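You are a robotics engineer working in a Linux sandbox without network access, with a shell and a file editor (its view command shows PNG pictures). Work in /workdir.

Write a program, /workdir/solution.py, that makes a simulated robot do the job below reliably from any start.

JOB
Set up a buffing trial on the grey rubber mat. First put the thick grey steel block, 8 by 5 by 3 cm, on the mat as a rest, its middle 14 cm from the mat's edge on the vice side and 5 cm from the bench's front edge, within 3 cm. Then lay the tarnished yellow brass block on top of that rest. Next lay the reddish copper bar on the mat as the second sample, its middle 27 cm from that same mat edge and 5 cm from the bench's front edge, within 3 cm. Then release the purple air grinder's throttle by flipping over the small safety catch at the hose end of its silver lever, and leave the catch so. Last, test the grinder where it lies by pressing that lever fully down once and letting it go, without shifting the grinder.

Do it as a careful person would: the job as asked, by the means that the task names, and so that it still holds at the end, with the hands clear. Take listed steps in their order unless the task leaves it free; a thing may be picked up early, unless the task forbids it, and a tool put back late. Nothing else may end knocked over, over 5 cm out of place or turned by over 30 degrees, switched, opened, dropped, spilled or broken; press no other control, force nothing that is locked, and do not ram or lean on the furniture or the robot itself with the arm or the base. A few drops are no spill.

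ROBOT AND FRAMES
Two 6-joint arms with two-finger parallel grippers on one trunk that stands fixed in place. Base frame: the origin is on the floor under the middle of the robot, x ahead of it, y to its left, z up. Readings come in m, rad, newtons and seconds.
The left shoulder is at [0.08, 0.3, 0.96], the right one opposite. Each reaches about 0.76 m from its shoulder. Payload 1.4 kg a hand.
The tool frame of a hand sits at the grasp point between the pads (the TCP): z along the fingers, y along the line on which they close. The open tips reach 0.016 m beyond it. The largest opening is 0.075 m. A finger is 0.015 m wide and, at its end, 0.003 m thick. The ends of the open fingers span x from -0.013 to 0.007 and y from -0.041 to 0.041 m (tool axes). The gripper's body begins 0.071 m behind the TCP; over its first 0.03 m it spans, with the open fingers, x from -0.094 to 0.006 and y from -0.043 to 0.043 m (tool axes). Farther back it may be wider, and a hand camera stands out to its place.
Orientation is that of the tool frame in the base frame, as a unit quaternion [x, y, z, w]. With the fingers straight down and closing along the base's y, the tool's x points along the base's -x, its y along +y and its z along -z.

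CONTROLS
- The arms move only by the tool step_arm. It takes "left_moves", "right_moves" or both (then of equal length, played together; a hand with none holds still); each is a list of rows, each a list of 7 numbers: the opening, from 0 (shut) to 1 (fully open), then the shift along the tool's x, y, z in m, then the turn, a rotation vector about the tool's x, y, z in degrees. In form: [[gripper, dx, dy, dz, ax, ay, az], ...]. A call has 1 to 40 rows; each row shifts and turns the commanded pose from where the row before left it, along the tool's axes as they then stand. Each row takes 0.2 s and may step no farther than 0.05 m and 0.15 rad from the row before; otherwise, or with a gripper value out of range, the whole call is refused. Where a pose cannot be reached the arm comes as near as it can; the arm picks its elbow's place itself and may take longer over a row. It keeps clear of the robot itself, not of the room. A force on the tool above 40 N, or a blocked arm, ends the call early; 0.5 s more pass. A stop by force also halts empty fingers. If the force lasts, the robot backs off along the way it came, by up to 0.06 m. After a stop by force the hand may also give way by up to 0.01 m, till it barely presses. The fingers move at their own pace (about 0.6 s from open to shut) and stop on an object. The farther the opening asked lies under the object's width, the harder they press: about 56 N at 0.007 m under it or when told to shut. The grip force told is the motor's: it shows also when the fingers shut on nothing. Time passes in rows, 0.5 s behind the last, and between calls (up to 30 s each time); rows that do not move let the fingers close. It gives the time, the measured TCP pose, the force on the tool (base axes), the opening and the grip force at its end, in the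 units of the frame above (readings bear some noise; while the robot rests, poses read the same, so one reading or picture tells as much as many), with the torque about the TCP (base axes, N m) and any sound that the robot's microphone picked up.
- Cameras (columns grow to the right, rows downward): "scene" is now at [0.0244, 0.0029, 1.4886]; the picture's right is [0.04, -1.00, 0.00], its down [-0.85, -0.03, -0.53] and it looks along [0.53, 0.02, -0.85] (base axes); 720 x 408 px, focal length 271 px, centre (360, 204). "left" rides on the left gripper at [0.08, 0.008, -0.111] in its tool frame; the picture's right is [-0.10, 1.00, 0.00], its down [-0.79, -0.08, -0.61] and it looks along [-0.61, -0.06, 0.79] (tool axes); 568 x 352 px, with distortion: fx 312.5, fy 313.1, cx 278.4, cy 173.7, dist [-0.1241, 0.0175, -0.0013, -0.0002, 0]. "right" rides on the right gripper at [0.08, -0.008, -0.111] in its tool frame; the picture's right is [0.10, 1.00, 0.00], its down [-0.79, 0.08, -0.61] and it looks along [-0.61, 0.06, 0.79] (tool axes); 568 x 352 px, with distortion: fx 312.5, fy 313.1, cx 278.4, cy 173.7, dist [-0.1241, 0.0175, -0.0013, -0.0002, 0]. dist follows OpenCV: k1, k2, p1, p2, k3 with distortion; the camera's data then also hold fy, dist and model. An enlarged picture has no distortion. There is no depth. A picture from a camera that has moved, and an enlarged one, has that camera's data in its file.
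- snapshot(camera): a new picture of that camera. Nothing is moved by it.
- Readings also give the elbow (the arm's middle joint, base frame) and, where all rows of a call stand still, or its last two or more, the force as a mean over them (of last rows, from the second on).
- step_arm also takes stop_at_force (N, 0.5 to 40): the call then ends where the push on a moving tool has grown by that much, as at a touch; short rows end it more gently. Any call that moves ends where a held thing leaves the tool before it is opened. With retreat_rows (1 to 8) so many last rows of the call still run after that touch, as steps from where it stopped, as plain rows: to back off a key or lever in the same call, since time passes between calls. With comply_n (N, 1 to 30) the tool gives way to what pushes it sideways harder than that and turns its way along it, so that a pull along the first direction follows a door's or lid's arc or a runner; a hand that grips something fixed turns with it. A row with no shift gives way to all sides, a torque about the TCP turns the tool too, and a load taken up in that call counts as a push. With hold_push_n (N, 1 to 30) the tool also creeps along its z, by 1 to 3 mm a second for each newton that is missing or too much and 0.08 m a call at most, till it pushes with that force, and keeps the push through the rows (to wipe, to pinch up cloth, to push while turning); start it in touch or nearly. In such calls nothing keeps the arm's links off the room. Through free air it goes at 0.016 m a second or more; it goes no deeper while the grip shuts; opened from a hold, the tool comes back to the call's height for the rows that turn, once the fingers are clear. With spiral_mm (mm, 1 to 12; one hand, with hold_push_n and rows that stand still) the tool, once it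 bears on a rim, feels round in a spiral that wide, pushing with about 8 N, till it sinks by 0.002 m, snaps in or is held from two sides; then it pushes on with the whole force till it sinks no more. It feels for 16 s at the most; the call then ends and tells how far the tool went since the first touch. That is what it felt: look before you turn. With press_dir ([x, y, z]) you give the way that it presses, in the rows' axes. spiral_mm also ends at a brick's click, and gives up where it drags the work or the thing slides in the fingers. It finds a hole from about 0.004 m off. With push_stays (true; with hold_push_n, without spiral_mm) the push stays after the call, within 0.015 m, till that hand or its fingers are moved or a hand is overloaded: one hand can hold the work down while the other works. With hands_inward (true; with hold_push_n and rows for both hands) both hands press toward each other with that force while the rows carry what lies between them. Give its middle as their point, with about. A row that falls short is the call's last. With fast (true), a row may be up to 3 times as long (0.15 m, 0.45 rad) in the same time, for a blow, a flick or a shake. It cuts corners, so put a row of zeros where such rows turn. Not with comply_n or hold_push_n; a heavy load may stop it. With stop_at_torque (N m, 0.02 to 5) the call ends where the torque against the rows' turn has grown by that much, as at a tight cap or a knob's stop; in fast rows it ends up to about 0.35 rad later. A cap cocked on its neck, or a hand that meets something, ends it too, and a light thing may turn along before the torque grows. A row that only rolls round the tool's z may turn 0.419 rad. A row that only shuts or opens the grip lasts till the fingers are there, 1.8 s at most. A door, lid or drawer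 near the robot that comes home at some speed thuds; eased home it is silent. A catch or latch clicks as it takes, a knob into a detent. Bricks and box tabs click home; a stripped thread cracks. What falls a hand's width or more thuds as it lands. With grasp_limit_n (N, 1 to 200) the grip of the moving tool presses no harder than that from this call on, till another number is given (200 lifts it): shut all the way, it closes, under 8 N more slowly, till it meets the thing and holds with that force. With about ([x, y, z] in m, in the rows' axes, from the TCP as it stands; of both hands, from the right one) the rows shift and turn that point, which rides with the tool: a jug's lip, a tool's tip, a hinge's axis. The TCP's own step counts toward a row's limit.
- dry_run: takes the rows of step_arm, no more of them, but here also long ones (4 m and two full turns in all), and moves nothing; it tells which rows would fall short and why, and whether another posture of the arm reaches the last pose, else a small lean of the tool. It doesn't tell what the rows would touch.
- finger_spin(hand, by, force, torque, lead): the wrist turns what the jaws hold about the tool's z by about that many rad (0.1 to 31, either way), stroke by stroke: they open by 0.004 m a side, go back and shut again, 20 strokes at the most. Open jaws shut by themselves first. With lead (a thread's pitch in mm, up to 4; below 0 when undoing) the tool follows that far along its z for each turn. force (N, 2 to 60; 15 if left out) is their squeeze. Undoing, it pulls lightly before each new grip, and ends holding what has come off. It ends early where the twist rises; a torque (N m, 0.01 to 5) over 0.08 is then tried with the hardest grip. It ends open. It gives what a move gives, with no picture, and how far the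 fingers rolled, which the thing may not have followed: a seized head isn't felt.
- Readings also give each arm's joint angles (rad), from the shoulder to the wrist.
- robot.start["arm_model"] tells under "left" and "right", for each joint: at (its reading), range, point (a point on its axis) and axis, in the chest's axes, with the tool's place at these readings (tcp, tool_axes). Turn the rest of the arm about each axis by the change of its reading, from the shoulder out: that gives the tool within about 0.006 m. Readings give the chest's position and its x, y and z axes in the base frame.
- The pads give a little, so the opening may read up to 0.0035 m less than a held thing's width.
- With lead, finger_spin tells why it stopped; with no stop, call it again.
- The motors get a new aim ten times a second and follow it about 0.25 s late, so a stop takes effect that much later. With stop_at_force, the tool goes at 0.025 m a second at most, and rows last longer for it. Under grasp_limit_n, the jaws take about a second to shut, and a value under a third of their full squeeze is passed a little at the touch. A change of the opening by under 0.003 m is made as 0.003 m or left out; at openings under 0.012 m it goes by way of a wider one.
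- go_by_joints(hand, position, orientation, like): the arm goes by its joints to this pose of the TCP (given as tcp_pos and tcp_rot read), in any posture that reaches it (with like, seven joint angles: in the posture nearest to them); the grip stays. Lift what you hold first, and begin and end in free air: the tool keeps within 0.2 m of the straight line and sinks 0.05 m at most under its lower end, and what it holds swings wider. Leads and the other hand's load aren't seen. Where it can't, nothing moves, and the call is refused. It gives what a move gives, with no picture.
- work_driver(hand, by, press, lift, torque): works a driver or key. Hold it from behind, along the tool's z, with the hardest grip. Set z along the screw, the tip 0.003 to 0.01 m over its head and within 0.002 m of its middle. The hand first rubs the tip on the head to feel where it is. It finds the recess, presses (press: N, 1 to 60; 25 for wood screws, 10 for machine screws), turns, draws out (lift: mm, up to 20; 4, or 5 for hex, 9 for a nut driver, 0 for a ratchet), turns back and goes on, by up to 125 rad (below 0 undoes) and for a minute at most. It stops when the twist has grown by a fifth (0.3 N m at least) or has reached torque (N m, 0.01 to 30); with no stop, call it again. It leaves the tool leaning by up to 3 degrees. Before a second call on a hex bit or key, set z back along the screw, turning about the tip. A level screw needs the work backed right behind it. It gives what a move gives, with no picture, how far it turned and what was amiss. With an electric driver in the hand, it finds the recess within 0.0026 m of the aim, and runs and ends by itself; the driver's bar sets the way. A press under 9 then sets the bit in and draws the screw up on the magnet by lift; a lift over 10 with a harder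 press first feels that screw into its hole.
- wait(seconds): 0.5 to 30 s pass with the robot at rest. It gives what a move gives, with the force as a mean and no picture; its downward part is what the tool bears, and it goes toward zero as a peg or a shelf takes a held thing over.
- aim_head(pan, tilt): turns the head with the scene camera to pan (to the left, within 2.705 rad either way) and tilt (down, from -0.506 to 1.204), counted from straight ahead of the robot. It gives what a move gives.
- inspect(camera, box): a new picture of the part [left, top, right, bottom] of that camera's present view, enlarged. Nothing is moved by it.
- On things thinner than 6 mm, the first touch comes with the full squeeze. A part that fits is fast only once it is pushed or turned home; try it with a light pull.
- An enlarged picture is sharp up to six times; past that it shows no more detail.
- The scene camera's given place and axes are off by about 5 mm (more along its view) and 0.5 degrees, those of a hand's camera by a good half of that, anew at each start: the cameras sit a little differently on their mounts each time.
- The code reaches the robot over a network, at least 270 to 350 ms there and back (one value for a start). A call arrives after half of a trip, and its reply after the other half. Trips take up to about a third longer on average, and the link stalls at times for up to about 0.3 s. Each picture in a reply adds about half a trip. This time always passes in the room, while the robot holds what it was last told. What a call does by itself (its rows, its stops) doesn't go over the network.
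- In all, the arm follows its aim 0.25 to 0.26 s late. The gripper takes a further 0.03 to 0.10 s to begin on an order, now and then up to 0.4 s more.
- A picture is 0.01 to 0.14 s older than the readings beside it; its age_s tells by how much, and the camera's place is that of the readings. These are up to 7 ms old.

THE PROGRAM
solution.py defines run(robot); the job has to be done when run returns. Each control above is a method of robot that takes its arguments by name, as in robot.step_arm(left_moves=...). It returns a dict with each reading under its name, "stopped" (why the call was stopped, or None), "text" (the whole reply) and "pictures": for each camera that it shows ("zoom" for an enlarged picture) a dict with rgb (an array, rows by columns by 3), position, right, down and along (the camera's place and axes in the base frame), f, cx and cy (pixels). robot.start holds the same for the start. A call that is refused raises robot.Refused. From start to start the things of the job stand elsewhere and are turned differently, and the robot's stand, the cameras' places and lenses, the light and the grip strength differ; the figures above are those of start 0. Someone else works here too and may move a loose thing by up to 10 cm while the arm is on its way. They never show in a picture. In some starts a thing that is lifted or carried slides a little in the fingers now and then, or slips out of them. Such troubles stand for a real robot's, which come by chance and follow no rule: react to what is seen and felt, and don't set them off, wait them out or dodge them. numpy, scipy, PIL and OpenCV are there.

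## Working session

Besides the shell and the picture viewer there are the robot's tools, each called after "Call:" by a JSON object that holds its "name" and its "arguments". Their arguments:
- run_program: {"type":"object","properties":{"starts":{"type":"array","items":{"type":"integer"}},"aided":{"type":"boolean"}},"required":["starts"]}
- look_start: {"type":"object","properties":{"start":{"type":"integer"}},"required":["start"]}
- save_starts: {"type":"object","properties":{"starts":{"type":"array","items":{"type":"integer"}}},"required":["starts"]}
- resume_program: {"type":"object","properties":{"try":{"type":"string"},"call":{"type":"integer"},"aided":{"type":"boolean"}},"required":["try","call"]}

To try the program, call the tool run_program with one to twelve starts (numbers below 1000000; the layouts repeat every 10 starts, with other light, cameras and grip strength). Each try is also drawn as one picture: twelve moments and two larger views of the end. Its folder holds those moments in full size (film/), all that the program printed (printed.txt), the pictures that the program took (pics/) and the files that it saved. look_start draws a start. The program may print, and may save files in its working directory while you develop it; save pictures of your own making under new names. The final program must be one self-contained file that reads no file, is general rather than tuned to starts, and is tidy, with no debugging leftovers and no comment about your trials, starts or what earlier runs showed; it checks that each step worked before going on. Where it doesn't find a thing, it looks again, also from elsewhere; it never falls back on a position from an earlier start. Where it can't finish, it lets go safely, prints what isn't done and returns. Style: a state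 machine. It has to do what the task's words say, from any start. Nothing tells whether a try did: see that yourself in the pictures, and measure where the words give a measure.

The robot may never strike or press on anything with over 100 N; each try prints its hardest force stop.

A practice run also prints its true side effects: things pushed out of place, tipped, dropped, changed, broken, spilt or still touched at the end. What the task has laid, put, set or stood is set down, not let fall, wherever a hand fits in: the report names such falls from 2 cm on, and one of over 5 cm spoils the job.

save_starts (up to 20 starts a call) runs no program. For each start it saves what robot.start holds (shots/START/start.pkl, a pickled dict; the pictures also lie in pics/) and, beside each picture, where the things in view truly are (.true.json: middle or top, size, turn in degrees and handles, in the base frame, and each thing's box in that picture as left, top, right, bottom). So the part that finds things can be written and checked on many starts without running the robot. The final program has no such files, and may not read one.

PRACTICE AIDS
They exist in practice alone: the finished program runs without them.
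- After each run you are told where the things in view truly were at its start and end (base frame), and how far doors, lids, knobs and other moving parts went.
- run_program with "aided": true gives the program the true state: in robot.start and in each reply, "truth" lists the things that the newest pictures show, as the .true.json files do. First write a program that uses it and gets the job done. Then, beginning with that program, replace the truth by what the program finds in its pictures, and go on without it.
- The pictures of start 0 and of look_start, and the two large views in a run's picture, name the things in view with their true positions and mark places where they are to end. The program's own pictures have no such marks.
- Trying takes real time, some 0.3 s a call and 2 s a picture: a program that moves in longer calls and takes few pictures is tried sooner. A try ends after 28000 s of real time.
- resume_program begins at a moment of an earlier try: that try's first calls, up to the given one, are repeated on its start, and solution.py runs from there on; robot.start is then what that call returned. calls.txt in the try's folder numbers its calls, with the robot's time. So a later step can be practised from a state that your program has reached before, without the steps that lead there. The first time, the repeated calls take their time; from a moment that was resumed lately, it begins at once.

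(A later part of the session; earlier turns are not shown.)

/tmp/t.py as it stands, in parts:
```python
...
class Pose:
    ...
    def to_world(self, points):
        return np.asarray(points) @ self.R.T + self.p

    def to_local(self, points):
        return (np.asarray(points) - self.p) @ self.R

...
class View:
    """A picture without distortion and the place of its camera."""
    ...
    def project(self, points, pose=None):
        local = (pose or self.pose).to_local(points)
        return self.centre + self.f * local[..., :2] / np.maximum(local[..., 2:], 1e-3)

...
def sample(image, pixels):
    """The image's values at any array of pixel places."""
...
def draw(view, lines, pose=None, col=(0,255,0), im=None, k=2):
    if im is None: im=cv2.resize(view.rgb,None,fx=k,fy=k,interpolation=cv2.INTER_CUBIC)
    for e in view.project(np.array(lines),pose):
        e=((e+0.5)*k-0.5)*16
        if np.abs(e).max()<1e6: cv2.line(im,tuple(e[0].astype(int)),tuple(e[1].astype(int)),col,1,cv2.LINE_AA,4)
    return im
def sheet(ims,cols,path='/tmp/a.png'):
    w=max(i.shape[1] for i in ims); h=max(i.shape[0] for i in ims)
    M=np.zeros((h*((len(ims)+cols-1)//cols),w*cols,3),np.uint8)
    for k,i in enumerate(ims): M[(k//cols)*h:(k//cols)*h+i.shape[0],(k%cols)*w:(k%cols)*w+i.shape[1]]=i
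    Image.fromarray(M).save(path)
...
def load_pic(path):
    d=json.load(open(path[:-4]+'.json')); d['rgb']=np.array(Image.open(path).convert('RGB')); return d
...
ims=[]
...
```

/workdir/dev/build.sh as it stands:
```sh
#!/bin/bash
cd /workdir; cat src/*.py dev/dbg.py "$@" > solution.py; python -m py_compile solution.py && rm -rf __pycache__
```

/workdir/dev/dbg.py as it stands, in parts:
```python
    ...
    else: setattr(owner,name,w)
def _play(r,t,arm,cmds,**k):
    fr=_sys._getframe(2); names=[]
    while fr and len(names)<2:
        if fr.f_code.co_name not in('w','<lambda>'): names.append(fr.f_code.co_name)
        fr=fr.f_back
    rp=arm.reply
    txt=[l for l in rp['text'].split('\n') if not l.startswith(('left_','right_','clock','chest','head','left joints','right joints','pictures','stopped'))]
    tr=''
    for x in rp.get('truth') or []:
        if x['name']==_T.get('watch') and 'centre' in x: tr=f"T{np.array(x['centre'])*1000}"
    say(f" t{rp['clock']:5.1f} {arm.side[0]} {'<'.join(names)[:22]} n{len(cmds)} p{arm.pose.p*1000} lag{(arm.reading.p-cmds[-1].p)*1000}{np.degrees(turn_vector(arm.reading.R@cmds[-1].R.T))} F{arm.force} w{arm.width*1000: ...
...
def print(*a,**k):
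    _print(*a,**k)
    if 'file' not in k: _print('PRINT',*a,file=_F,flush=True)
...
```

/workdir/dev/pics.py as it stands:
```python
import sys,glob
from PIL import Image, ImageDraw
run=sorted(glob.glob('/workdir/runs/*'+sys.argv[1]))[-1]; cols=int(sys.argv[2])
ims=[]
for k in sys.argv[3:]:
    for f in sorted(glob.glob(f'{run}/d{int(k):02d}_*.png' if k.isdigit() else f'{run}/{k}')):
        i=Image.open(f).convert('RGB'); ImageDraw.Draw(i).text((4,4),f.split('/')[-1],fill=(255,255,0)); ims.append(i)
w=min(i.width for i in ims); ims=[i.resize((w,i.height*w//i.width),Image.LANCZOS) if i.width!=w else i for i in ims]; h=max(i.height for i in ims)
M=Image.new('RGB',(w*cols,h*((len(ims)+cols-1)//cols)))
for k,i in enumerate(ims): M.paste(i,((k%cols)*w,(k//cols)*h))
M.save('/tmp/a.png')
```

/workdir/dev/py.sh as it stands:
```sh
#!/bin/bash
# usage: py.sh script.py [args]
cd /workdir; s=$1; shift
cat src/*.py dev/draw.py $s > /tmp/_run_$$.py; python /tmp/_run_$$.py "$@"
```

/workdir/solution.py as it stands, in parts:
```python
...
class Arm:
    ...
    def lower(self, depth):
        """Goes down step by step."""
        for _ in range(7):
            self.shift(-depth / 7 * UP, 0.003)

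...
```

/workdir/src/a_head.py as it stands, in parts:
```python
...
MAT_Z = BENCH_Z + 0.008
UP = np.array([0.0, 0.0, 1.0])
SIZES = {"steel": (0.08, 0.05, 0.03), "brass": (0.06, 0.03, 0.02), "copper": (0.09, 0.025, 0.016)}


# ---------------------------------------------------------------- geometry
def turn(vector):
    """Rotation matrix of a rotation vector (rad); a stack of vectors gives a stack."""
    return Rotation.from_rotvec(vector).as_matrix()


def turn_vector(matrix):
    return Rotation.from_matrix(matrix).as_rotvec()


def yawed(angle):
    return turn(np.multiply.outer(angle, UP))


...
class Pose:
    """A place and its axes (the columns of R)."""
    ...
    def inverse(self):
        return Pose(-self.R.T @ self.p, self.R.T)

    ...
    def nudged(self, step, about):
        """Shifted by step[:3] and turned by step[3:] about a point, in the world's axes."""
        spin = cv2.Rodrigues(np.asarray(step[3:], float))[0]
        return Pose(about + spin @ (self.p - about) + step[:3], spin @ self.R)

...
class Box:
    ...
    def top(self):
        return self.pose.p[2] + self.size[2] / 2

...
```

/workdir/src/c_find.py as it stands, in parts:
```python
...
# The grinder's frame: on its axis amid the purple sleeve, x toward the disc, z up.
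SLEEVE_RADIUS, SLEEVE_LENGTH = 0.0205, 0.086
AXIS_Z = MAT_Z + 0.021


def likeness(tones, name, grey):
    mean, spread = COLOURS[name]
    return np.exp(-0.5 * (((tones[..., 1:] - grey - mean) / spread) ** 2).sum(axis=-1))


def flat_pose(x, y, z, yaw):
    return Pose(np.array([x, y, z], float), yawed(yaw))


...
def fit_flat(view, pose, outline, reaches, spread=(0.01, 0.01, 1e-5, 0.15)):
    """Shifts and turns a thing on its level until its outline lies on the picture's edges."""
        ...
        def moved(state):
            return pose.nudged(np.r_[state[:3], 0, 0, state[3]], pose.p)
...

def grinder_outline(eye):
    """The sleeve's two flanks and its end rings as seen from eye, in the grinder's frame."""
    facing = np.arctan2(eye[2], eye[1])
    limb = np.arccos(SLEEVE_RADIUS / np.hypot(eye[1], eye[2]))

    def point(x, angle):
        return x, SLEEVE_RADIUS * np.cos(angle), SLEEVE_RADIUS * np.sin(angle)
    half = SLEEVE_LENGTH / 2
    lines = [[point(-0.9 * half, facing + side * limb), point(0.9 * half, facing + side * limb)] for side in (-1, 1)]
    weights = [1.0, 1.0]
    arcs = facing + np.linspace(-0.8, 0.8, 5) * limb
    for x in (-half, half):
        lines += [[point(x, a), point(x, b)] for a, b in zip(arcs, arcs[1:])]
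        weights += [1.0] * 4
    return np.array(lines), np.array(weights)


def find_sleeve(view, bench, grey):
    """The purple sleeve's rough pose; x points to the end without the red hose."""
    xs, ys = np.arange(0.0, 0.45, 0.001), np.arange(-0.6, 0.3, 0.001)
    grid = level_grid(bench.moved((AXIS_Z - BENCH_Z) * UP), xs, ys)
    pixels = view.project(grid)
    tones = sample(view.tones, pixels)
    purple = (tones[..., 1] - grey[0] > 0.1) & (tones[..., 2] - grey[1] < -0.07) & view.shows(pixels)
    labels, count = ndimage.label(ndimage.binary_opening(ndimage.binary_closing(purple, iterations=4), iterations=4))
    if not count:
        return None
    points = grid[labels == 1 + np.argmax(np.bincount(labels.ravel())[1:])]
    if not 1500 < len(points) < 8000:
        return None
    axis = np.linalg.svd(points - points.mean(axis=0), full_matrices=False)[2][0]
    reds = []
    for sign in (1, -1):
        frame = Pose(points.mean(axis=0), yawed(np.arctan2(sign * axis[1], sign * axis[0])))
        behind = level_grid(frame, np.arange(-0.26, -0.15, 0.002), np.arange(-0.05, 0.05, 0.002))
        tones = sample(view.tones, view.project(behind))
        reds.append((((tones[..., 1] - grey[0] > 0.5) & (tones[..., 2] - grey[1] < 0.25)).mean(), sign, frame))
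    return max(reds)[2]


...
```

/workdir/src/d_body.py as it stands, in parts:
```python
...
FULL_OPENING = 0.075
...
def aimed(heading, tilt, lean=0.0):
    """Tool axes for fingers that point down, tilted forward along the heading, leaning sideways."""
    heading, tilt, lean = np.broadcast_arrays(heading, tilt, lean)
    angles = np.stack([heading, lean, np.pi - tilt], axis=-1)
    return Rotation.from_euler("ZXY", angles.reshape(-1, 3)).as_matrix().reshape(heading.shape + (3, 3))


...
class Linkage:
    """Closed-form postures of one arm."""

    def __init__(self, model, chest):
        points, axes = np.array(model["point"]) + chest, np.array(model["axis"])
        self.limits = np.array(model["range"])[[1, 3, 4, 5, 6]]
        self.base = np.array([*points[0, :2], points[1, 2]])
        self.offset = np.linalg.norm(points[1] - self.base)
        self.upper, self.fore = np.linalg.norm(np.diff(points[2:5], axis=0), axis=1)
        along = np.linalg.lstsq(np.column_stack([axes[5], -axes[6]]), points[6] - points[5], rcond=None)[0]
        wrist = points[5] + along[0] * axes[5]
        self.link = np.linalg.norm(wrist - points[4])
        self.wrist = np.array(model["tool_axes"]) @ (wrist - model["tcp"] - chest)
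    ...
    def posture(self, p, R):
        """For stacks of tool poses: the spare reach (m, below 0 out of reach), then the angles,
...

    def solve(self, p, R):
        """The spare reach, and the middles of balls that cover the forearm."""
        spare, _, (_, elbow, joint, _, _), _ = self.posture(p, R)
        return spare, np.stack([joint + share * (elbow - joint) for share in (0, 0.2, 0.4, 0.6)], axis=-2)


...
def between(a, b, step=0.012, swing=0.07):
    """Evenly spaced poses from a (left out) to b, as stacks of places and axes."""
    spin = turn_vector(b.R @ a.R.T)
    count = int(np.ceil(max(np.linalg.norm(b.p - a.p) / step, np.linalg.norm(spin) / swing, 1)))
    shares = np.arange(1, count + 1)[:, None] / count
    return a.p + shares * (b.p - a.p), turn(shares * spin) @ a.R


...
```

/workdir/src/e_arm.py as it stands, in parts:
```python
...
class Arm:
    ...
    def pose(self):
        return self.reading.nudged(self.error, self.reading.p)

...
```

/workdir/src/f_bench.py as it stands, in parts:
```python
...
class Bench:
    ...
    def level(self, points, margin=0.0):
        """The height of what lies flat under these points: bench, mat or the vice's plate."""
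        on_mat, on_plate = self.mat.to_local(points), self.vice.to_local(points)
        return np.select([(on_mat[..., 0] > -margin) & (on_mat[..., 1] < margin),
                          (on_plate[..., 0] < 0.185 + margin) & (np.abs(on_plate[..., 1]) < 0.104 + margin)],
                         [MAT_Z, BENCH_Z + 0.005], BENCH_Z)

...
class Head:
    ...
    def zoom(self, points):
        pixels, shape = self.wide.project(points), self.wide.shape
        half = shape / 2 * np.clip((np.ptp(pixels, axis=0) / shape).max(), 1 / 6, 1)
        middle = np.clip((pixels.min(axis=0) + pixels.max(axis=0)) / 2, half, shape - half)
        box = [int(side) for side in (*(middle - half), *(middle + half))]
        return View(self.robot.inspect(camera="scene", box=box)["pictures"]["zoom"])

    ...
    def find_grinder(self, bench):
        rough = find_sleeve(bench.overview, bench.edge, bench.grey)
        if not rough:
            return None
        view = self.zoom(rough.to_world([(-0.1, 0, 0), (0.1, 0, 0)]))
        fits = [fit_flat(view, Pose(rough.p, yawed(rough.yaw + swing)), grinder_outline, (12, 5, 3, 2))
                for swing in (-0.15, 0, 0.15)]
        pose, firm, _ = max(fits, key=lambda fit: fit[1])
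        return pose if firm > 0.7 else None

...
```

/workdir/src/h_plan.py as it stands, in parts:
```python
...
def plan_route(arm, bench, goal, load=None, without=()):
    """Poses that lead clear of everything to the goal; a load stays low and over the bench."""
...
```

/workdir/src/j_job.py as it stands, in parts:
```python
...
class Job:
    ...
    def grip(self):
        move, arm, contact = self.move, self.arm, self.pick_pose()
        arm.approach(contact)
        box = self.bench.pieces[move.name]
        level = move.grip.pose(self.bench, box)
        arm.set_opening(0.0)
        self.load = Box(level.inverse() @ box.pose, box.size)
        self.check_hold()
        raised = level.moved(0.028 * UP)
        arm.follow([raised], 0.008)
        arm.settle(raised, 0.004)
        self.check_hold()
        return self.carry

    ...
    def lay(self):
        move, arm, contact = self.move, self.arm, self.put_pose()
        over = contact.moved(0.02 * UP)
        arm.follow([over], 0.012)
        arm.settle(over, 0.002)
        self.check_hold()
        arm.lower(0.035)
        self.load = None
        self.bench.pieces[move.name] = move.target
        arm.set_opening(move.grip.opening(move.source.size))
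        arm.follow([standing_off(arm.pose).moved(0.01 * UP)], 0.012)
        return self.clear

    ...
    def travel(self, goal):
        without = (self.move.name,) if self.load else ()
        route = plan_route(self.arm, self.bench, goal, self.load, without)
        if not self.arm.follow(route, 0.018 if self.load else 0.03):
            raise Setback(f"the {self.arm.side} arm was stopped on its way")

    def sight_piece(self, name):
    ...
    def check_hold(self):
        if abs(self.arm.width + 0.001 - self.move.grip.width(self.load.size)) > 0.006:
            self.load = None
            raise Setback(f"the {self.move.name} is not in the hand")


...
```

```bash
cd /workdir; sed -n '/shut/,$p' runs/008_start2/log.txt | sed 's/ l experiment//; s/go<experiment//'
```

```text
   J shut dq [-0.4  0.3  0.4  0.2  0.1] tau*10 [40.6 32.  10.5  2.4 -0.1] M*10 [-0.4 -3.7  0.3]
 t 51.5 l  n4 p[504.  208.2 899.1] lag[ -7.    0.6 -12.3][0.4 2.1 0.1] F[-4.5  0.1 -4.3] w50.0  T[507. 208. 896.]
   J  dq [ 0.8  0.8  0.6 -0.   0.4] tau*10 [40.2 31.6  9.9  2.4 -0.1] M*10 [-0.7 -3.   0. ]
 t 53.1 l  n4 p[497.4 209.5 901.9] lag[-13.6   1.9 -24.5][0.9 4.5 0.1] F[-3.6  0.8 -8.1] w50.0  T[500. 209. 898.]
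   J  dq [ 1.8  1.2  1.7 -0.2  0.4] tau*10 [39.6 31.   9.   2.4 -0.2] M*10 [ 0.  -2.5  0.5]
 t 54.7 l  n4 p[488.  211.4 904.6] lag[-23.    3.8 -36.8][ 1.5  7.4 -0.1] F[-3.9 -0.1 -9.8] w50.0  T[490. 211. 901.]
   J  dq [ 2.5  2.1  3.  -0.4  0.3] tau*10 [38.7 30.2  8.   2.4 -0.3] M*10 [ 0.2 -1.9  0.6]
 t 56.3 l  n4 p[484.1 212.2 912.5] lag[-26.9   4.6 -43.9][ 1.8  9.2 -0.2] F[ -0.2  -0.1 -10. ] w50.0  T[486. 211. 908.]
   J  dq [ 3.1  2.2  4.1 -0.7  0.4] tau*10 [38.4 29.8  7.3  2.4 -0.3] M*10 [ 0.5 -1.1  0.6]
 t 57.9 l  n4 p[486.  211.7 924.8] lag[-25.    4.1 -46.6][ 1.8  9.4 -0.2] F[ -1.6  -0.3 -12.1] w50.0  T[487. 211. 920.]
   J  dq [ 3.5  2.1  4.  -0.7  0.4] tau*10 [38.6 30.   7.3  2.4 -0.3] M*10 [ 0.3 -1.1  0.4]
 t 59.5 l  n4 p[487.9 210.8 939.2] lag[-23.1   3.2 -47.2][ 1.9  9.5 -0.2] F[ -4.4   0.6 -13.4] w50.0  T[489. 210. 935.]
   J  dq [ 3.8  1.8  4.2 -0.7  0.3] tau*10 [38.8 30.2  7.2  2.5 -0.3] M*10 [ 0.3 -1.2  0.5]
 t 61.2 l  n4 p[488.2 210.9 951.5] lag[-22.8   3.3 -49.9][ 1.9  9.8 -0.2] F[ -1.2   0.5 -11.9] w50.0  T[490. 210. 947.]
   J  dq [ 3.8  2.4  3.8 -0.7  0.3] tau*10 [38.8 30.2  7.1  2.4 -0.3] M*10 [ 0.6 -0.7  0.5]
 t 62.8 l  n4 p[488.3 210.9 951.6] lag[-22.7   3.3 -49.8][ 1.9  9.8 -0.2] F[ -0.3   0.1 -10.7] w50.0  T[490. 210. 947.]
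   J  dq [ 3.8  2.3  3.9 -0.7  0.3] tau*10 [38.8 30.2  7.1  2.4 -0.3] M*10 [ 0.3 -0.9  0.6]
 t 65.2 l  n8 p[490.7 111.3 961.5] lag[-20.3   3.7 -39.9][ 2.3  8.3 -1.1] F[-11.9   7.6 -13.9] w50.0  T[493. 113. 957.]
   J  dq [ 2.7  1.8  3.9 -2.2  0.1] tau*10 [41.7 29.8  6.5  3.4 -0.3] M*10 [-0.9 -1.  -1.5]
 t 67.6 l  n8 p[488.   62.1 955.9] lag[-23.   14.5 -45.5][4.7 8.6 0.3] F[-0.8  0.7 -9.2] w50.0  T[490.  65. 951.]
   J  dq [ 2.3  2.7  4.7 -0.2  0.3] tau*10 [43.6 31.1  7.9  1.2 -0.2] M*10 [0.1 0.5 0.2]
 t 70.1 l  n8 p[494.8   3.7 954.1] lag[-16.2  16.1 -47.3][5.8 7.2 0.8] F[-10.6   6.2 -13. ] w50.0  T[498.   8. 950.]
   J  dq [ 2.6  2.6  4.   1.3 -0. ] tau*10 [47.  31.1  8.  -1.3  0. ] M*10 [-0.3 -1.2  0.9]
 t 72.5 l  n8 p[500.2   1.1 957.5] lag[-10.8  13.5 -43.9][5.9 5.9 1.4] F[-14.3   6.  -13.4] w50.0  T[503.   3. 954.]
   J  dq [2.5 2.6 2.8 2.7 0.2] tau*10 [47.4 28.7  6.2 -3.6  0.2] M*10 [ 0.3 -1.7  1. ]
 t 74.2 l  n4 p[498.8   2.2 931.1] lag[-12.2  14.6 -55.3][6.8 7.1 1.4] F[ 9.5 -4.7 -6. ] w50.0  T[501.   4. 927.]
   J  dq [4.2 1.8 3.4 2.9 0.3] tau*10 [47.2 28.7  5.7 -3.6  0.2] M*10 [1.  0.  0.5]
 t 75.8 l  n4 p[497.5   2.6 914.7] lag[-13.5  15.  -56.7][6.8 7.3 1.3] F[ 9.4 -5.8 -7.3] w50.0  T[500.   5. 910.]
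   J  dq [4.7 1.1 3.8 2.8 0.1] tau*10 [47.1 28.8  5.6 -3.6  0.3] M*10 [ 0.7 -0.2  0.7]
 t 77.5 l  n4 p[497.4   2.8 912.9] lag[-13.6  15.2 -43.5][6.  6.2 1.3] F[ 7.5 -4.2 -4.6] w50.0  T[500.   5. 909.]
   J  dq [3.5 0.7 4.1 2.6 0.1] tau*10 [47.1 29.3  6.1 -3.6  0.2] M*10 [ 0.7 -1.   1. ]
 t 79.1 l  n4 p[496.4   2.2 910.9] lag[-14.6  14.6 -30.5][5.1 5.5 1.2] F[ 5.9 -2.9 -1. ] w50.0  T[499.   6. 908.]
   J  dq [2.1 0.5 4.5 2.1 0.2] tau*10 [47.  29.7  6.5 -3.7  0.2] M*10 [-0.6 -2.4  0.9]
 t 80.8 l  n4 p[495.9   1.5 909. ] lag[-15.1  13.9 -17.4][3.6 5.1 0.8] F[ 4.6 -0.3  2.1] w50.0  T[499.   6. 907.]
   J  dq [ 1.  -0.   5.1  0.8  0.1] tau*10 [47.  30.   6.8 -4.   0.2] M*10 [-2.4 -4.2  0.5]
 t 82.4 l  n4 p[500.2  -1.4 906. ] lag[-10.8  11.   -5.4][2.2 3.6 0.7] F[3.2 0.2 3.9] w50.0  T[504.   3. 904.]
   J  dq [ 0.1 -0.4  4.4  0.3  0.2] tau*10 [47.5 30.7  7.5 -4.   0.1] M*10 [-0.3 -2.3  0.7]
 t 84.0 l  n4 p[500.   -1.5 904.8] lag[-11.   10.9   8.4][2.  2.7 0.8] F[ 3.5 -1.1  7.9] w50.0  T[504.   3. 904.]
   J  dq [-1.3 -1.   5.5  0.6  0.2] tau*10 [47.5 31.   7.9 -3.9  0. ] M*10 [ 5.4 -1.2  0.8]
 t 85.2 l set_opening<experiment n1 p[511.9  -9.  904.8] lag[0.9 3.4 8.4][ 0.2 -0.3  0.5] F[ 2.7 -1.5  2.7] w75.0  T[504.   3. 903.]
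```

```bash
cd /workdir; ls runs/007_start2/pics | grep png | tr '\n' ' '; cat > /tmp/x.py <<'EOF'
f=sorted(glob.glob('runs/007_start2/pics/*zoom.png'))
v=View(load_pic(f[5])); ims=[]
for yaw in (60,68,76,84):
    g=flat_pose(.6,.026,AXIS_Z,np.radians(yaw))
    g,firm,_=fit_flat(v,g,grinder_outline,(12,5,3,2)); print(yaw,g.p,np.degrees(g.yaw),firm)
    ims.append(draw(v,g.to_world(grinder_outline(g.to_local(v.pose.p))[0]),k=1))
sheet(ims,2)
EOF
dev/py.sh /tmp/x.py
```

```text
000_left.png 000_right.png 000_scene.png 005_zoom.png 010_zoom.png 012_scene.png 013_zoom.png 014_zoom.png 015_zoom.png 016_zoom.png 017_zoom.png 019_zoom.png 020_zoom.png 021_zoom.png 026_zoom.png 028_zoom.png 60 [0.601  0.0259 0.909 ] 72.04375995575394 0.932899794305533
68 [0.5984 0.0265 0.909 ] 74.15727039294347 0.9026827750040951
76 [0.5984 0.0266 0.909 ] 74.29166729387852 0.907500932600138
84 [0.5986 0.0266 0.909 ] 74.50305904760319 0.9270486257477392
```

View /tmp/a.png

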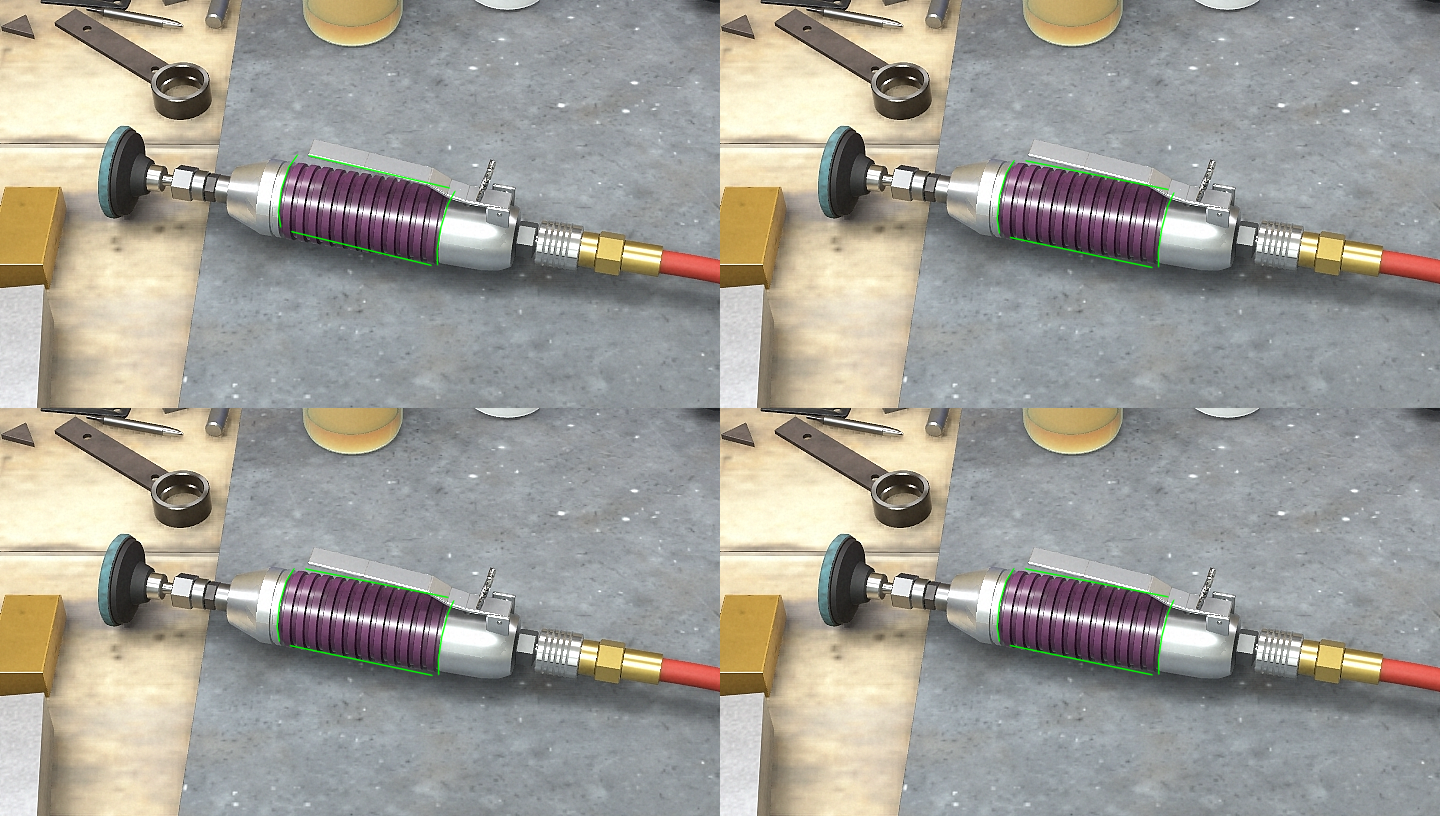

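```bash
cd /workdir; cat > /tmp/x.py <<'EOF'
d=dict(pickle.load(open('runs/005_start5/log.pkl','rb')))
f=sorted(glob.glob('runs/007_start2/pics/*zoom.png'))
ims=[]
for v,g in ((View(d['grinder']['pictures']['zoom']),flat_pose(.6591+.0017,-.0733+.0045,AXIS_Z,np.radians(78.4))),(View(load_pic(f[5])),flat_pose(.5990,.0265,AXIS_Z,np.radians(78.1)))):
    eye=g.to_local(v.pose.p); a=np.arctan2(eye[2],eye[1])-np.pi/2; print(eye)
    res=0.0002
    X,Z=np.meshgrid(np.arange(0.15,-0.21,-res),np.arange(0.045,-0.035,-res))
    im=sample(v.rgb,v.project(g.to_world(np.stack([X,Z*np.cos(a),Z*np.sin(a)],-1)))).copy()
    for x in np.arange(0.15,-0.21,-0.01):
        c=int(round((0.15-x)/res)); cv2.line(im,(c,0),(c,400),(255,255,0) if abs(x*100%5)<1e-3 or abs(x*100%5-5)<1e-3 else (0,160,0),1)
    for z in np.arange(0.04,-0.035,-0.01): cv2.line(im,(0,int(round((0.045-z)/res))),(1800,int(round((0.045-z)/res))),(255,255,0) if abs(z)<1e-6 else (0,160,0),1)
    ims.append(im)
sheet(ims,1)
EOF
dev/py.sh /tmp/x.py
```

```text
[-0.05    0.6267  0.5964]
[-0.1423  0.5469  0.5923]
```

View /tmp/a.png

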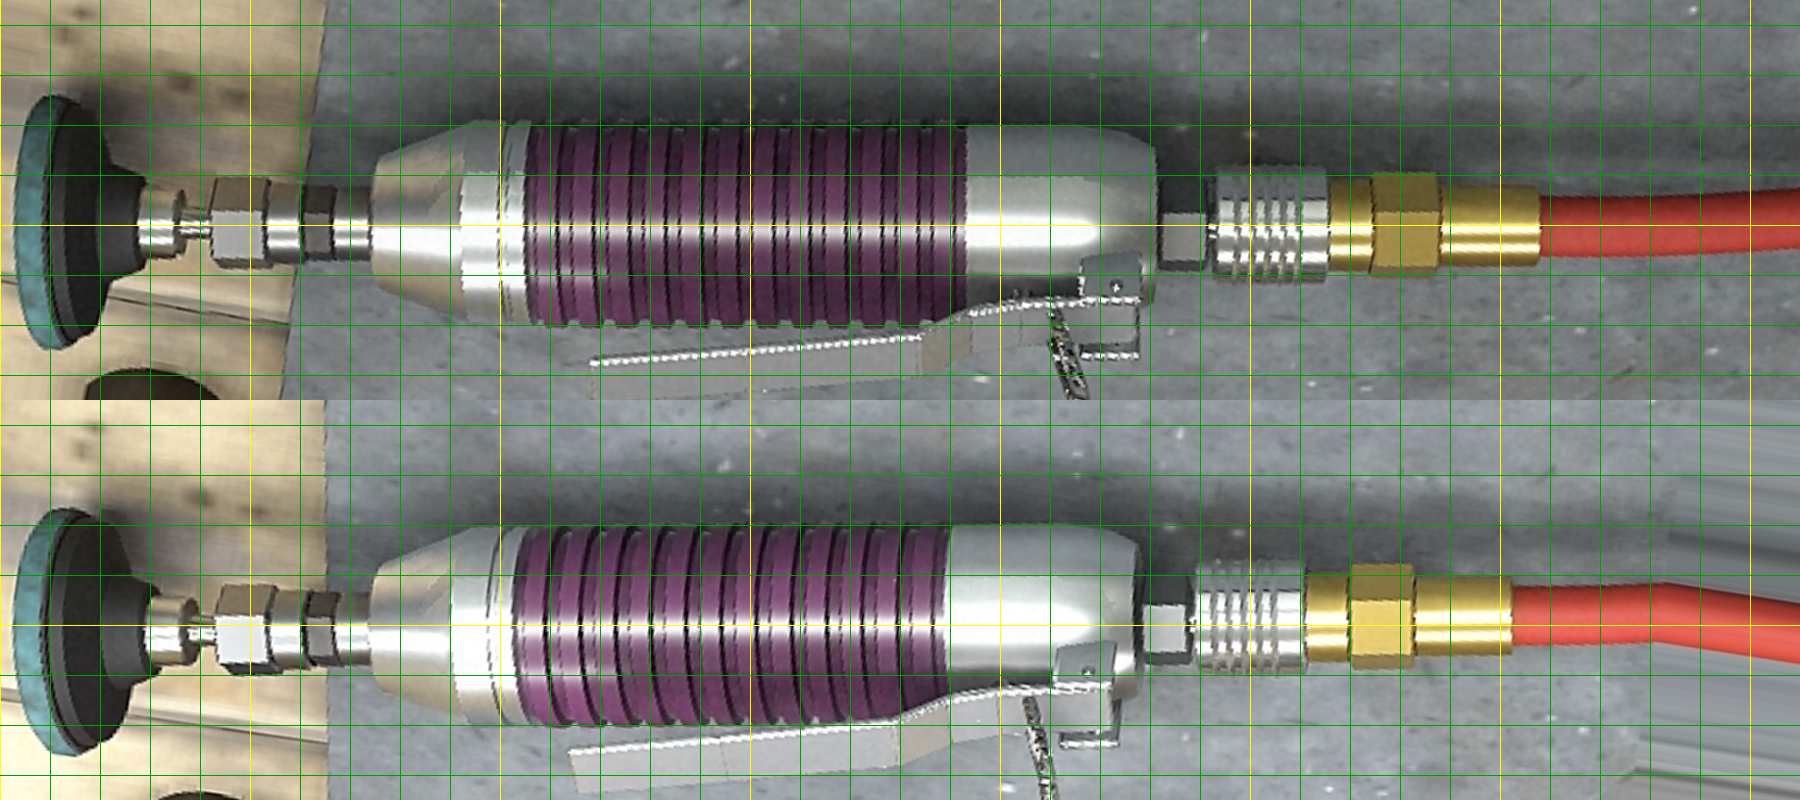

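```bash
cd /workdir; python - <<'EOF'
s=open('src/c_find.py').read()
a=s.index('def grinder_outline'); b=s.index('def find_sleeve')
s=s[:a]+'''def grinder_outline(eye):
    """Flanks and rings of the grinder as seen from eye, in its frame. The lever hides its top."""
    facing, distance = np.arctan2(eye[2], eye[1]), max(np.hypot(eye[1], eye[2]), 0.03)
    lines = []
    for (x0, r0), (x1, r1) in GRINDER_FLANKS:
        for angle in facing + np.array([-1, 1]) * np.arccos(r0 / distance):
            if np.sin(angle) < 0.5 or not -0.08 < x0 < 0.03:
                lines.append([(x, r * np.cos(angle), r * np.sin(angle)) for x, r in ((x0, r0), (x1, r1))])
    for x, r in GRINDER_RINGS:
        angles = facing + np.linspace(-0.85, 0.85, 5 if r > 0.01 else 3) * np.arccos(r / distance)
        ring = np.column_stack([np.full(len(angles), x), r * np.cos(angles), r * np.sin(angles)])
        lines += [[a, b] for a, b in zip(ring, ring[1:]) if a[2] + b[2] < 0.036 or x > 0]
    return np.array(lines), np.ones(len(lines))


'''+s[b:]
s=s.replace('''SLEEVE_RADIUS, SLEEVE_LENGTH = 0.0205, 0.086
AXIS_Z = MAT_Z + 0.021
''','''AXIS_Z = MAT_Z + 0.021
# Pairs of (x, radius): hose, ferrule, coupler, housing, sleeve, nose; and where the colour changes.
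GRINDER_FLANKS = (((-0.185, 0.006), (-0.159, 0.006)), ((-0.154, 0.008), (-0.138, 0.008)),
                  ((-0.112, 0.0113), (-0.094, 0.0113)), ((-0.066, 0.0197), (-0.046, 0.0197)),
                  ((-0.04, 0.02), (0.0, 0.02)), ((0.0, 0.02), (0.04, 0.02)), ((0.057, 0.0197), (0.074, 0.0135)))
GRINDER_RINGS = ((-0.156, 0.007), (-0.0435, 0.0197), (0.0435, 0.02))
''')
open('src/c_find.py','w').write(s)

s=open('src/f_bench.py').read()
s=s.replace('''rough.to_world([(-0.1, 0, 0), (0.1, 0, 0)]))
        fits = [fit_flat(view, Pose(rough.p, yawed(rough.yaw + swing)), grinder_outline, (12, 5, 3, 2))
                for swing in (-0.15, 0, 0.15)]''','''rough.to_world([(-0.2, 0, 0), (0.1, 0, 0)]))
        fits = [fit_flat(view, Pose(rough.p, yawed(rough.yaw + swing)), grinder_outline, (12, 8, 4, 2))
                for swing in np.linspace(-0.24, 0.24, 9)]''')
open('src/f_bench.py','w').write(s)

s=open('src/d_body.py').read()
s=s.replace('''    def solve(self, p, R):
        """The spare reach, and''','''    def braced(self, pose, weight):
        """The command under which the springy joints bear this weight (N) at the pose."""
        _, _, places, axes = self.posture(pose.p, pose.R)
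        command = pose
        for place, axis, stiffness in reversed(list(zip(places, axes, self.STIFFNESS))):
            torque = axis @ np.cross(pose.p - place, weight * UP)
            command = command.nudged(np.r_[0, 0, 0, axis * torque / stiffness], place)
        return command

    def solve(self, p, R):
        """The spare reach, and''')
s=s.replace('''    """Closed-form postures of one arm."""
''','''    """Closed-form postures of one arm."""

    STIFFNESS = (80, 80, 10, 10, 10)  # N m per rad
''')
open('src/d_body.py','w').write(s)
s=open('src/a_head.py').read()
s=s.replace('''"copper": (0.09, 0.025, 0.016)}
''','''"copper": (0.09, 0.025, 0.016)}
DENSITIES = {"steel": 7850, "brass": 8500, "copper": 8900}
''')
open('src/a_head.py','w').write(s)
EOF
cat > src/e_arm.py <<'EOF'

# ---------------------------------------------------------------- moving an arm

class Setback(Exception):
    """A step did not go as planned; the state machine looks again and retries."""


class Arm:
    """One arm. Its methods take true poses; `error` is how far these lie from the readings.
    `aim` is the reading asked for, `command` the same with the allowance for the `weight` borne."""

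    def __init__(self, robot, side):
        self.robot, self.side = robot, side
        self.linkage = Linkage(robot.start["arm_model"][side], np.array(robot.start["chest position"]))
        self.error, self.mount = np.zeros(6), np.zeros(3)
        self.matched = False
        self.take(robot.start)
        self.aim = self.command = self.reading
        self.opening, self.weight = self.width, 0.0

    def take(self, reply):
        def of(key):
            return np.array(reply[f"{self.side}_{key}"], float)
        self.reading = Pose(of("tcp_pos"), Rotation.from_quat(of("tcp_rot")).as_matrix())
        self.width, self.force = float(of("width")), of("ft_force")

    @property
    def pose(self):
        return self.reading.nudged(self.error, self.reading.p)

    def as_read(self, p, R):
        return p - self.error[:3], turn(-self.error[3:]) @ R

    def solve(self, p, R):
        return self.linkage.solve(*self.as_read(p, R))

    def play(self, aims, weight=None, **options):
        """Sends these aims as rows, easing to a new weight on the way. False if the arm was stopped."""
        weights = np.linspace(self.weight, self.weight if weight is None else weight, len(aims) + 1)[1:]
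        steps, last = [], self.command
        for aim, borne in zip(aims, weights):
            for place, axes in zip(*between(last, self.linkage.braced(aim, borne), 0.04, 0.14)):
                command = Pose(place, axes)
                step = last.inverse() @ command
                row = [self.opening / FULL_OPENING, *step.p.tolist(), *np.degrees(turn_vector(step.R)).tolist()]
                steps.append((row, command, aim, borne))
                last = command
        for first in range(0, len(steps), 40):
            batch = steps[first:first + 40]
            reply = self.robot.step_arm(**{f"{self.side}_moves": [step[0] for step in batch]}, **options)
            self.take(reply)
            _, self.command, self.aim, self.weight = batch[-1]
            if reply["stopped"]:
                self.aim = self.command = self.reading
                return False
        return True

    def follow(self, route, step=0.025, **options):
        """Moves through true poses, easing in and out of each leg."""
        aims, last = [], self.aim
        for pose in route:
            goal = Pose(*self.as_read(pose.p, pose.R))
            spin = turn_vector(goal.R @ last.R.T)
            size = max(np.linalg.norm(goal.p - last.p) / step, np.linalg.norm(spin) / min(0.12, 5 * step))
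            paces = np.ones(max(1, int(np.ceil(size + 0.8 * (size > 1)))))
            paces[[0, -1]] = 0.6 if len(paces) > 2 else 1
            for share in np.cumsum(paces) / paces.sum():
                aims.append(Pose(last.p + share * (goal.p - last.p), turn(share * spin) @ last.R))
            last = goal
        if not self.play(aims, **options):
            raise Setback(f"the {self.side} arm was stopped on its way")

    def close_in(self, goal, gain=1.0, step=0.005, **options):
        """Moves on by what the readings still lack of the goal, which works off the joints' lag."""
        lack = np.r_[goal.p - self.pose.p, turn_vector(goal.R @ self.pose.R.T)]
        places, axes = between(self.aim, self.aim.nudged(gain * lack, self.aim.p), step, 0.04)
        if not self.play([Pose(*pose) for pose in zip(places, axes)], **options):
            raise Setback(f"the {self.side} hand met something")

    def settle(self, goal, within=0.0015, tries=3):
        for _ in range(tries):
            miss = np.linalg.norm(goal.p - self.pose.p)
            if miss > 0.03:
                raise Setback(f"the {self.side} hand does not get where it is sent")
            if miss > within:
                self.close_in(goal, 0.8)

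    def approach(self, contact, back=(0.03, 0.008)):
        """Goes in along the fingers, feeling for anything in the way."""
        for distance in back:
            self.close_in(contact.moved(-distance * contact.R[:, 2]), stop_at_force=25)
        self.close_in(contact, stop_at_force=25)
        self.settle(contact, tries=2)

    def bear(self, weight):
        """Takes up a weight or hands it over, without meaning to move."""
        self.play([self.aim] * (2 + int(abs(weight - self.weight))), weight)

    def set_opening(self, opening):
        self.opening = float(np.clip(opening, 0, FULL_OPENING))
        self.play([self.aim])

    def parked(self, swing=1.0):
        """A pose drawn back from the bench and swung outward, out of the head camera's way."""
        heading = swing * np.radians(55) * np.sign(self.linkage.base[1])
        place = self.linkage.base + yawed(heading) @ (0.21, 0, 0.10)
        return Pose(place, aimed(heading, np.radians(20)))

    def withdraw(self):
        """The first move, before anything is known: straight back from the bench, up, then aside."""
        self.set_opening(0.03)
        ahead = self.parked(0.0)
        back = Pose(np.array([ahead.p[0], *self.pose.p[1:]]), self.pose.R)
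        self.follow([back, Pose(np.array([*back.p[:2], ahead.p[2]]), ahead.R), self.parked(0.5), self.parked()])

EOF
python - <<'EOF'
s=open('/workdir/src/j_job.py').read()
s=s.replace('''        raised = level.moved(0.028 * UP)
        arm.follow([raised], 0.008)
''','''        raised = level.moved(0.028 * UP)
        arm.follow([level.moved(0.006 * UP)], 0.001, weight=9.81 * DENSITIES[move.name] * box.size.prod())
        arm.follow([raised], 0.008)
''')
s=s.replace('''        over = contact.moved(0.02 * UP)
        arm.follow([over], 0.012)
        arm.settle(over, 0.002)
        self.check_hold()
        arm.lower(0.035)
''','''        over = contact.moved(0.015 * UP)
        arm.follow([over], 0.01)
        arm.settle(over, 0.002)
        self.check_hold()
        arm.close_in(contact.moved(-0.002 * UP), step=0.003)
        arm.bear(0.0)
''')
s=s.replace('''        route = plan_route(self.arm, self.bench, goal, self.load, without)
        if not self.arm.follow(route, 0.018 if self.load else 0.03):
            raise Setback(f"the {self.arm.side} arm was stopped on its way")
''','''        self.arm.follow(plan_route(self.arm, self.bench, goal, self.load, without), 0.018 if self.load else 0.03)
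''')
open('/workdir/src/j_job.py','w').write(s)
s=open('/workdir/dev/dbg.py').read()
s=s.replace("def _play(r,t,arm,cmds,**k):","_take=Arm.take\ndef _tk(self,reply): _take(self,reply); self.reply=reply\nArm.take=_tk\ndef _play(r,t,arm,cmds,*a,**k):")
open('/workdir/dev/dbg.py','w').write(s)
EOF
cat > /tmp/x.py <<'EOF'
d=dict(pickle.load(open('runs/005_start5/log.pkl','rb')))
f=sorted(glob.glob('runs/007_start2/pics/*zoom.png'))
ims=[]
for v,g0 in ((View(d['grinder']['pictures']['zoom']),flat_pose(.6591+.004,-.0733+.0045,AXIS_Z,np.radians(68))),(View(load_pic(f[5])),flat_pose(.6020,.0265,AXIS_Z,np.radians(68)))):
    fits=[fit_flat(v,Pose(g0.p,yawed(g0.yaw+s)),grinder_outline,(12,8,4,2)) for s in np.linspace(-.24,.24,9)]
    print([(round(np.degrees(g.yaw),1).item(),round(float(q),2)) for g,q,_ in fits]); g=max(fits,key=lambda x:x[1])[0]; print(g.p)
    ims.append(draw(v,g.to_world(grinder_outline(g.to_local(v.pose.p))[0]),k=1))
sheet(ims,2)
EOF
dev/py.sh /tmp/x.py; dev/build.sh
```

```text
[(58.3, 0.52), (58.8, 0.52), (65.9, 0.59), (69.7, 0.66), (69.8, 0.66), (74.8, 0.73), (78.6, 0.97), (78.6, 0.97), (83.2, 0.74)]
[ 0.6603 -0.0688  0.909 ]
[(57.9, 0.44), (59.7, 0.48), (64.8, 0.55), (68.9, 0.63), (70.2, 0.61), (74.1, 0.73), (77.1, 0.84), (77.0, 0.84), (81.5, 0.62)]
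[0.5991 0.0262 0.909 ]
```

View /tmp/a.png

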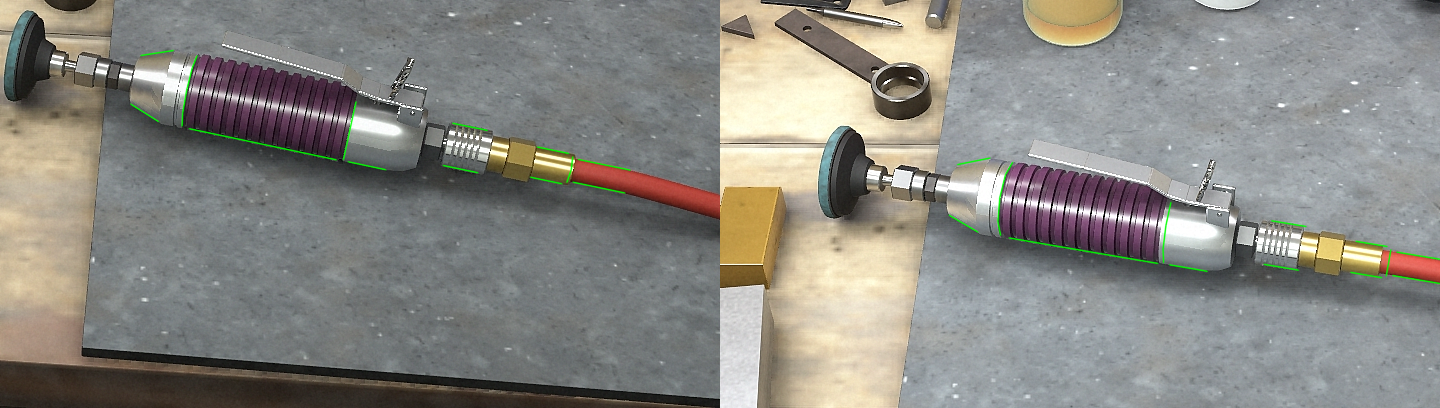

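Call:
{"name": "run_program", "arguments": {"starts": [2], "aided": true}}

```text
start 2: the program ran to its end; ended at 105 s after 51 calls; force stops 0; side effects: none; picture: runs/009_start2/film.png
truly, at the start (base frame, m): rough steel block middle [0.511, 0.207, 0.895], turned -173.0 degrees; rubber bench mat top [0.525, -0.16, 0.888], turned -90.0 degrees; tarnished brass block middle [0.606, 0.208, 0.89], turned -180.0 degrees; tarnished copper bar middle [0.568, 0.281, 0.888], turned 0.0 degrees; throttle lever middle [0.601, 0.001, 0.942], turned to -0.0 degrees (shut 0.0, open 10.0); vice jaw middle [0.418, 0.438, 0.955], slid to -0.0004 (shut -0.036, open 0.07); vice handle middle [0.324, 0.438, 0.933], turned to -39.4 degrees (shut 0.0, open 360.0); vice tommy bar middle [0.321, 0.48, 0.882], slid to -0.0 (shut 0.0, open 0.132); air hose coupler middle [0.58, -0.097, 0.908], turned -12.0 degrees; fine buffing disc middle [0.635, 0.157, 0.909], turned -12.0 degrees; grinder spindle middle [0.631, 0.136, 0.909], turned to 0.0 degrees (shut 0.0, open 360.0); rubber bench mat middle [0.681, -0.244, 0.884], turned -91.0 degrees; coupler locking sleeve middle [0.584, -0.076, 0.908], slid to -0.0 (shut 0.0, open 0.005); lamp power switch middle [0.429, 0.0, 0.767], turned to 14.0 degrees (shut -14.0, open 14.0); air die grinder middle [0.602, 0.007, 0.912], turned -12.0 degrees; stainless rag can middle [0.75, 0.34, 0.971], turned -90.0 degrees
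truly, at the end (base frame, m): rough steel block middle [0.5, -0.023, 0.903], turned 97.0 degrees; rubber bench mat top [0.525, -0.16, 0.888], turned -90.0 degrees; tarnished brass block middle [0.702, 0.237, 0.89], turned 179.0 degrees; tarnished copper bar middle [0.568, 0.281, 0.888], turned 0.0 degrees; throttle lever middle [0.601, 0.001, 0.942], turned to -0.0 degrees (shut 0.0, open 10.0); fine buffing disc middle [0.635, 0.157, 0.909], turned -12.0 degrees; grinder spindle middle [0.631, 0.136, 0.909], turned to 0.0 degrees (shut 0.0, open 360.0); steel bushing middle [0.725, 0.138, 0.888], turned -90.0 degrees; air die grinder middle [0.602, 0.007, 0.912], turned -12.0 degrees; drilled steel strap middle [0.771, 0.183, 0.881], turned -129.0 degrees; stainless rag can middle [0.75, 0.34, 0.971], turned -90.0 degrees; steel offcut middle [0.79, 0.242, 0.882], turned -120.0 degrees; centre drill middle [0.798, 0.175, 0.883], turned -105.0 degrees; vice jaw middle [0.418, 0.438, 0.955], slid to -0.0004 (shut -0.036, open 0.07); rag can lid middle [0.75, 0.34, 1.064], turned -90.0 degrees; tapered steel shim middle [0.821, 0.208, 0.881], turned -100.0 degrees
truly, parts that move: throttle lever turns from 0 (shut) to 10 (open) degrees: -0 at the start, -0 to -0 on the way, -0 at the end; vice jaw slides from -36 (shut) to 70 (open) mm: -0.4 at the start, -0.4 to -0.4 on the way, -0.4 at the end; vice handle turns from 0 (shut) to 360 (open) degrees: -39.4 at the start, -39.4 to -39.4 on the way, -39.4 at the end; vice tommy bar slides from 0 (shut) to 132 (open) mm: -0 at the start, -0 to -0 on the way, -0 at the end; grinder spindle turns from 0 (shut) to 360 (open) degrees: 0 at the start, 0 to 0 on the way, 0 at the end; coupler locking sleeve slides from 0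 (shut) to 5 (open) mm: -0 at the start, -0 to -0 on the way, -0 at the end; lamp power switch turns from -14 (shut) to 14 (open) degrees: 14 at the start, 14 to 14 on the way, 14 at the end; throttle safety catch turns from 0 (shut) to 65 (open) degrees: -0 at the start, -0 to -0 on the way, -0 at the end
reach: the brass is no longer where it was
```

```bash
cd /workdir; sed -n '/set_opening<grip/,$p' runs/009_start2/log.txt; ls runs/009_start2/*.png | tr '\n' ' '; python dev/pics.py 009_start2 3 6 7 8 9 10 11
```

```text
 t 58.1 l set_opening<grip n1 p[508.7 207.2 895.8] lag[-1.2 -1.4  1.2][-0.2 -0.2  0.1] F[-1.4  0.3  0.4] w50.0  T[511. 207. 895.]
 t 60.7 l follow<grip n9 p[509.  208.1 898.9] lag[ 1.2  0.9 -3.3][ 0.2 -0.1  0.1] F[  4.5  -3.3 -10.4] w50.0  T[510. 207. 895.]
 t 62.3 l follow<grip n4 p[507.6 208.3 915. ] lag[-0.2  1.1 -9.2][ 0.3  0.3 -0. ] F[  0.2  -1.3 -12.1] w50.0  T[509. 207. 911.]
 t 63.5 l close_in<settle n2 p[507.6 207.4 921.2] lag[ -0.4   1.1 -10.3][0.6 1.  0. ] F[ -0.5   0.1 -11.9] w50.0  T[509. 207. 917.]
 t 68.7 l follow<travel n19 p[491.1   5.  967.2] lag[0.4 2.4 4.4][-0.2 -0.9  0.5] F[-15.    7.  -14.3] w50.0  T[495.   9. 966.]
LOAD d06 [0.5 0.7 0.7] [ 0.  -1.3  0. ] 0.84
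MATCH d07 True firm 0.93 err [-6.6  4.4 -3.9][-1.5  0.9 -0.5] 0.2s
 t 71.5 l follow<lay n6 p[493.1 -22.6 928.3] lag[-0.1  1.   8.9][-0.6 -0.8 -0.1] F[ 6.7 -3.5 -5.2] w50.0  T[499. -21. 927.]
 t 72.8 l close_in<settle n2 p[492.2 -23.4 919.4] lag[-1.1  1.1  7.1][-0.5 -0.5  0.1] F[-4.3  3.1 -8.5] w50.0  T[498. -22. 918.]
 t 74.8 l close_in<lay n6 p[494.7 -24.7 904.9] lag[ 0.4 -0.   9.6][-0.6 -0.5  0.2] F[-0.3  0.3 -6.1] w50.0  T[500. -23. 904.]
 t 77.9 l bear<lay n11 p[493.9 -23.8 902.4] lag[-0.4  0.9  7.1][-0.6 -0.5 -0.3] F[0.9 0.6 1.5] w50.0  T[500. -23. 903.]
 t 79.5 l set_opening<lay n1 p[494.3 -23.3 902.4] lag[0.  1.4 7.1][-0.6 -0.6 -0.1] F[ 0.5 -0.5 -0.5] w72.0  T[500. -23. 903.]
 t 81.9 l follow<lay n8 p[488.7  14.6 947.1] lag[ -1.1  -0.5 -11.2][1.1 0.8 0.3] F[-1.7  0.6 -2.6] w72.0  T[500. -23. 903.]
 t 89.2 l follow<travel n26 p[ 181.7  473.9 1059.4] lag[ 1.4  2.1 -0.5][ 0.3 -0.2  0.2] F[ 2.3 -1.1 -0.2] w72.0  T[500. -23. 903.]
SURVEY d08 8s edge [445.5 118.  880. ] -0.7 vice [ -1.8 315.3  -0. ] grinder (array([154.8, -89.8,  29. ]), np.float64(77.0)) steel[  51.7 -136.4   23. ]-84 brass[153.9  91.8  10. ]0 copper[115.9 163.4   8. ]0
PLAN brass left q 0 tilt 45 lean -6 to [  51.7 -136.4   48. ] -84 1s
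 t 96.1 l set_opening<reach n1 p[ 181.1  473.8 1059.3] lag[ 0.8  2.  -0.6][ 0.3 -0.1 -0.1] F[2.4 0.8 1.7] w52.0  T[606. 208. 890.]
 t101.3 l follow<travel n19 p[523.2 210.8 974.1] lag[-1.1  2.6  5. ][-0.3 -0.6  0.7] F[-2.7  2.  -0.1] w52.0  T[606. 208. 890.]
MATCH d09 True firm 0.96 err [-5.5  2.8 -4.7][-1.5 -0.9 -0.6] 1.5s
REFIND brass (array([ 0.5,  0. , -0. ]), np.float64(-0.1), np.float64(0.97))
 t104.8 l follow<travel n3 p[548.  212.6 941.4] lag[-5.1 -0.3  0.8][ 0.3  0.1 -0.5] F[-8.   1.4 -1.2] w52.0  T[611. 210. 890.]
MATCH d10 True firm 0.84 err [-5.5  1.6 -2.5][-1.6 -0.3 -1.1] 0.3s
REFIND brass (array([55.7, 16.9,  0. ]), np.float64(-0.7), np.float64(0.97))
PRINT reach: the brass is no longer where it was
runs/009_start2/d01_mount.png runs/009_start2/d02_mount.png runs/009_start2/d03_survey.png runs/009_start2/d04_match.png runs/009_start2/d05_match.png runs/009_start2/d06_load.png runs/009_start2/d07_match.png runs/009_start2/d08_survey.png runs/009_start2/d09_match.png runs/009_start2/d10_match.png runs/009_start2/film.png 
```

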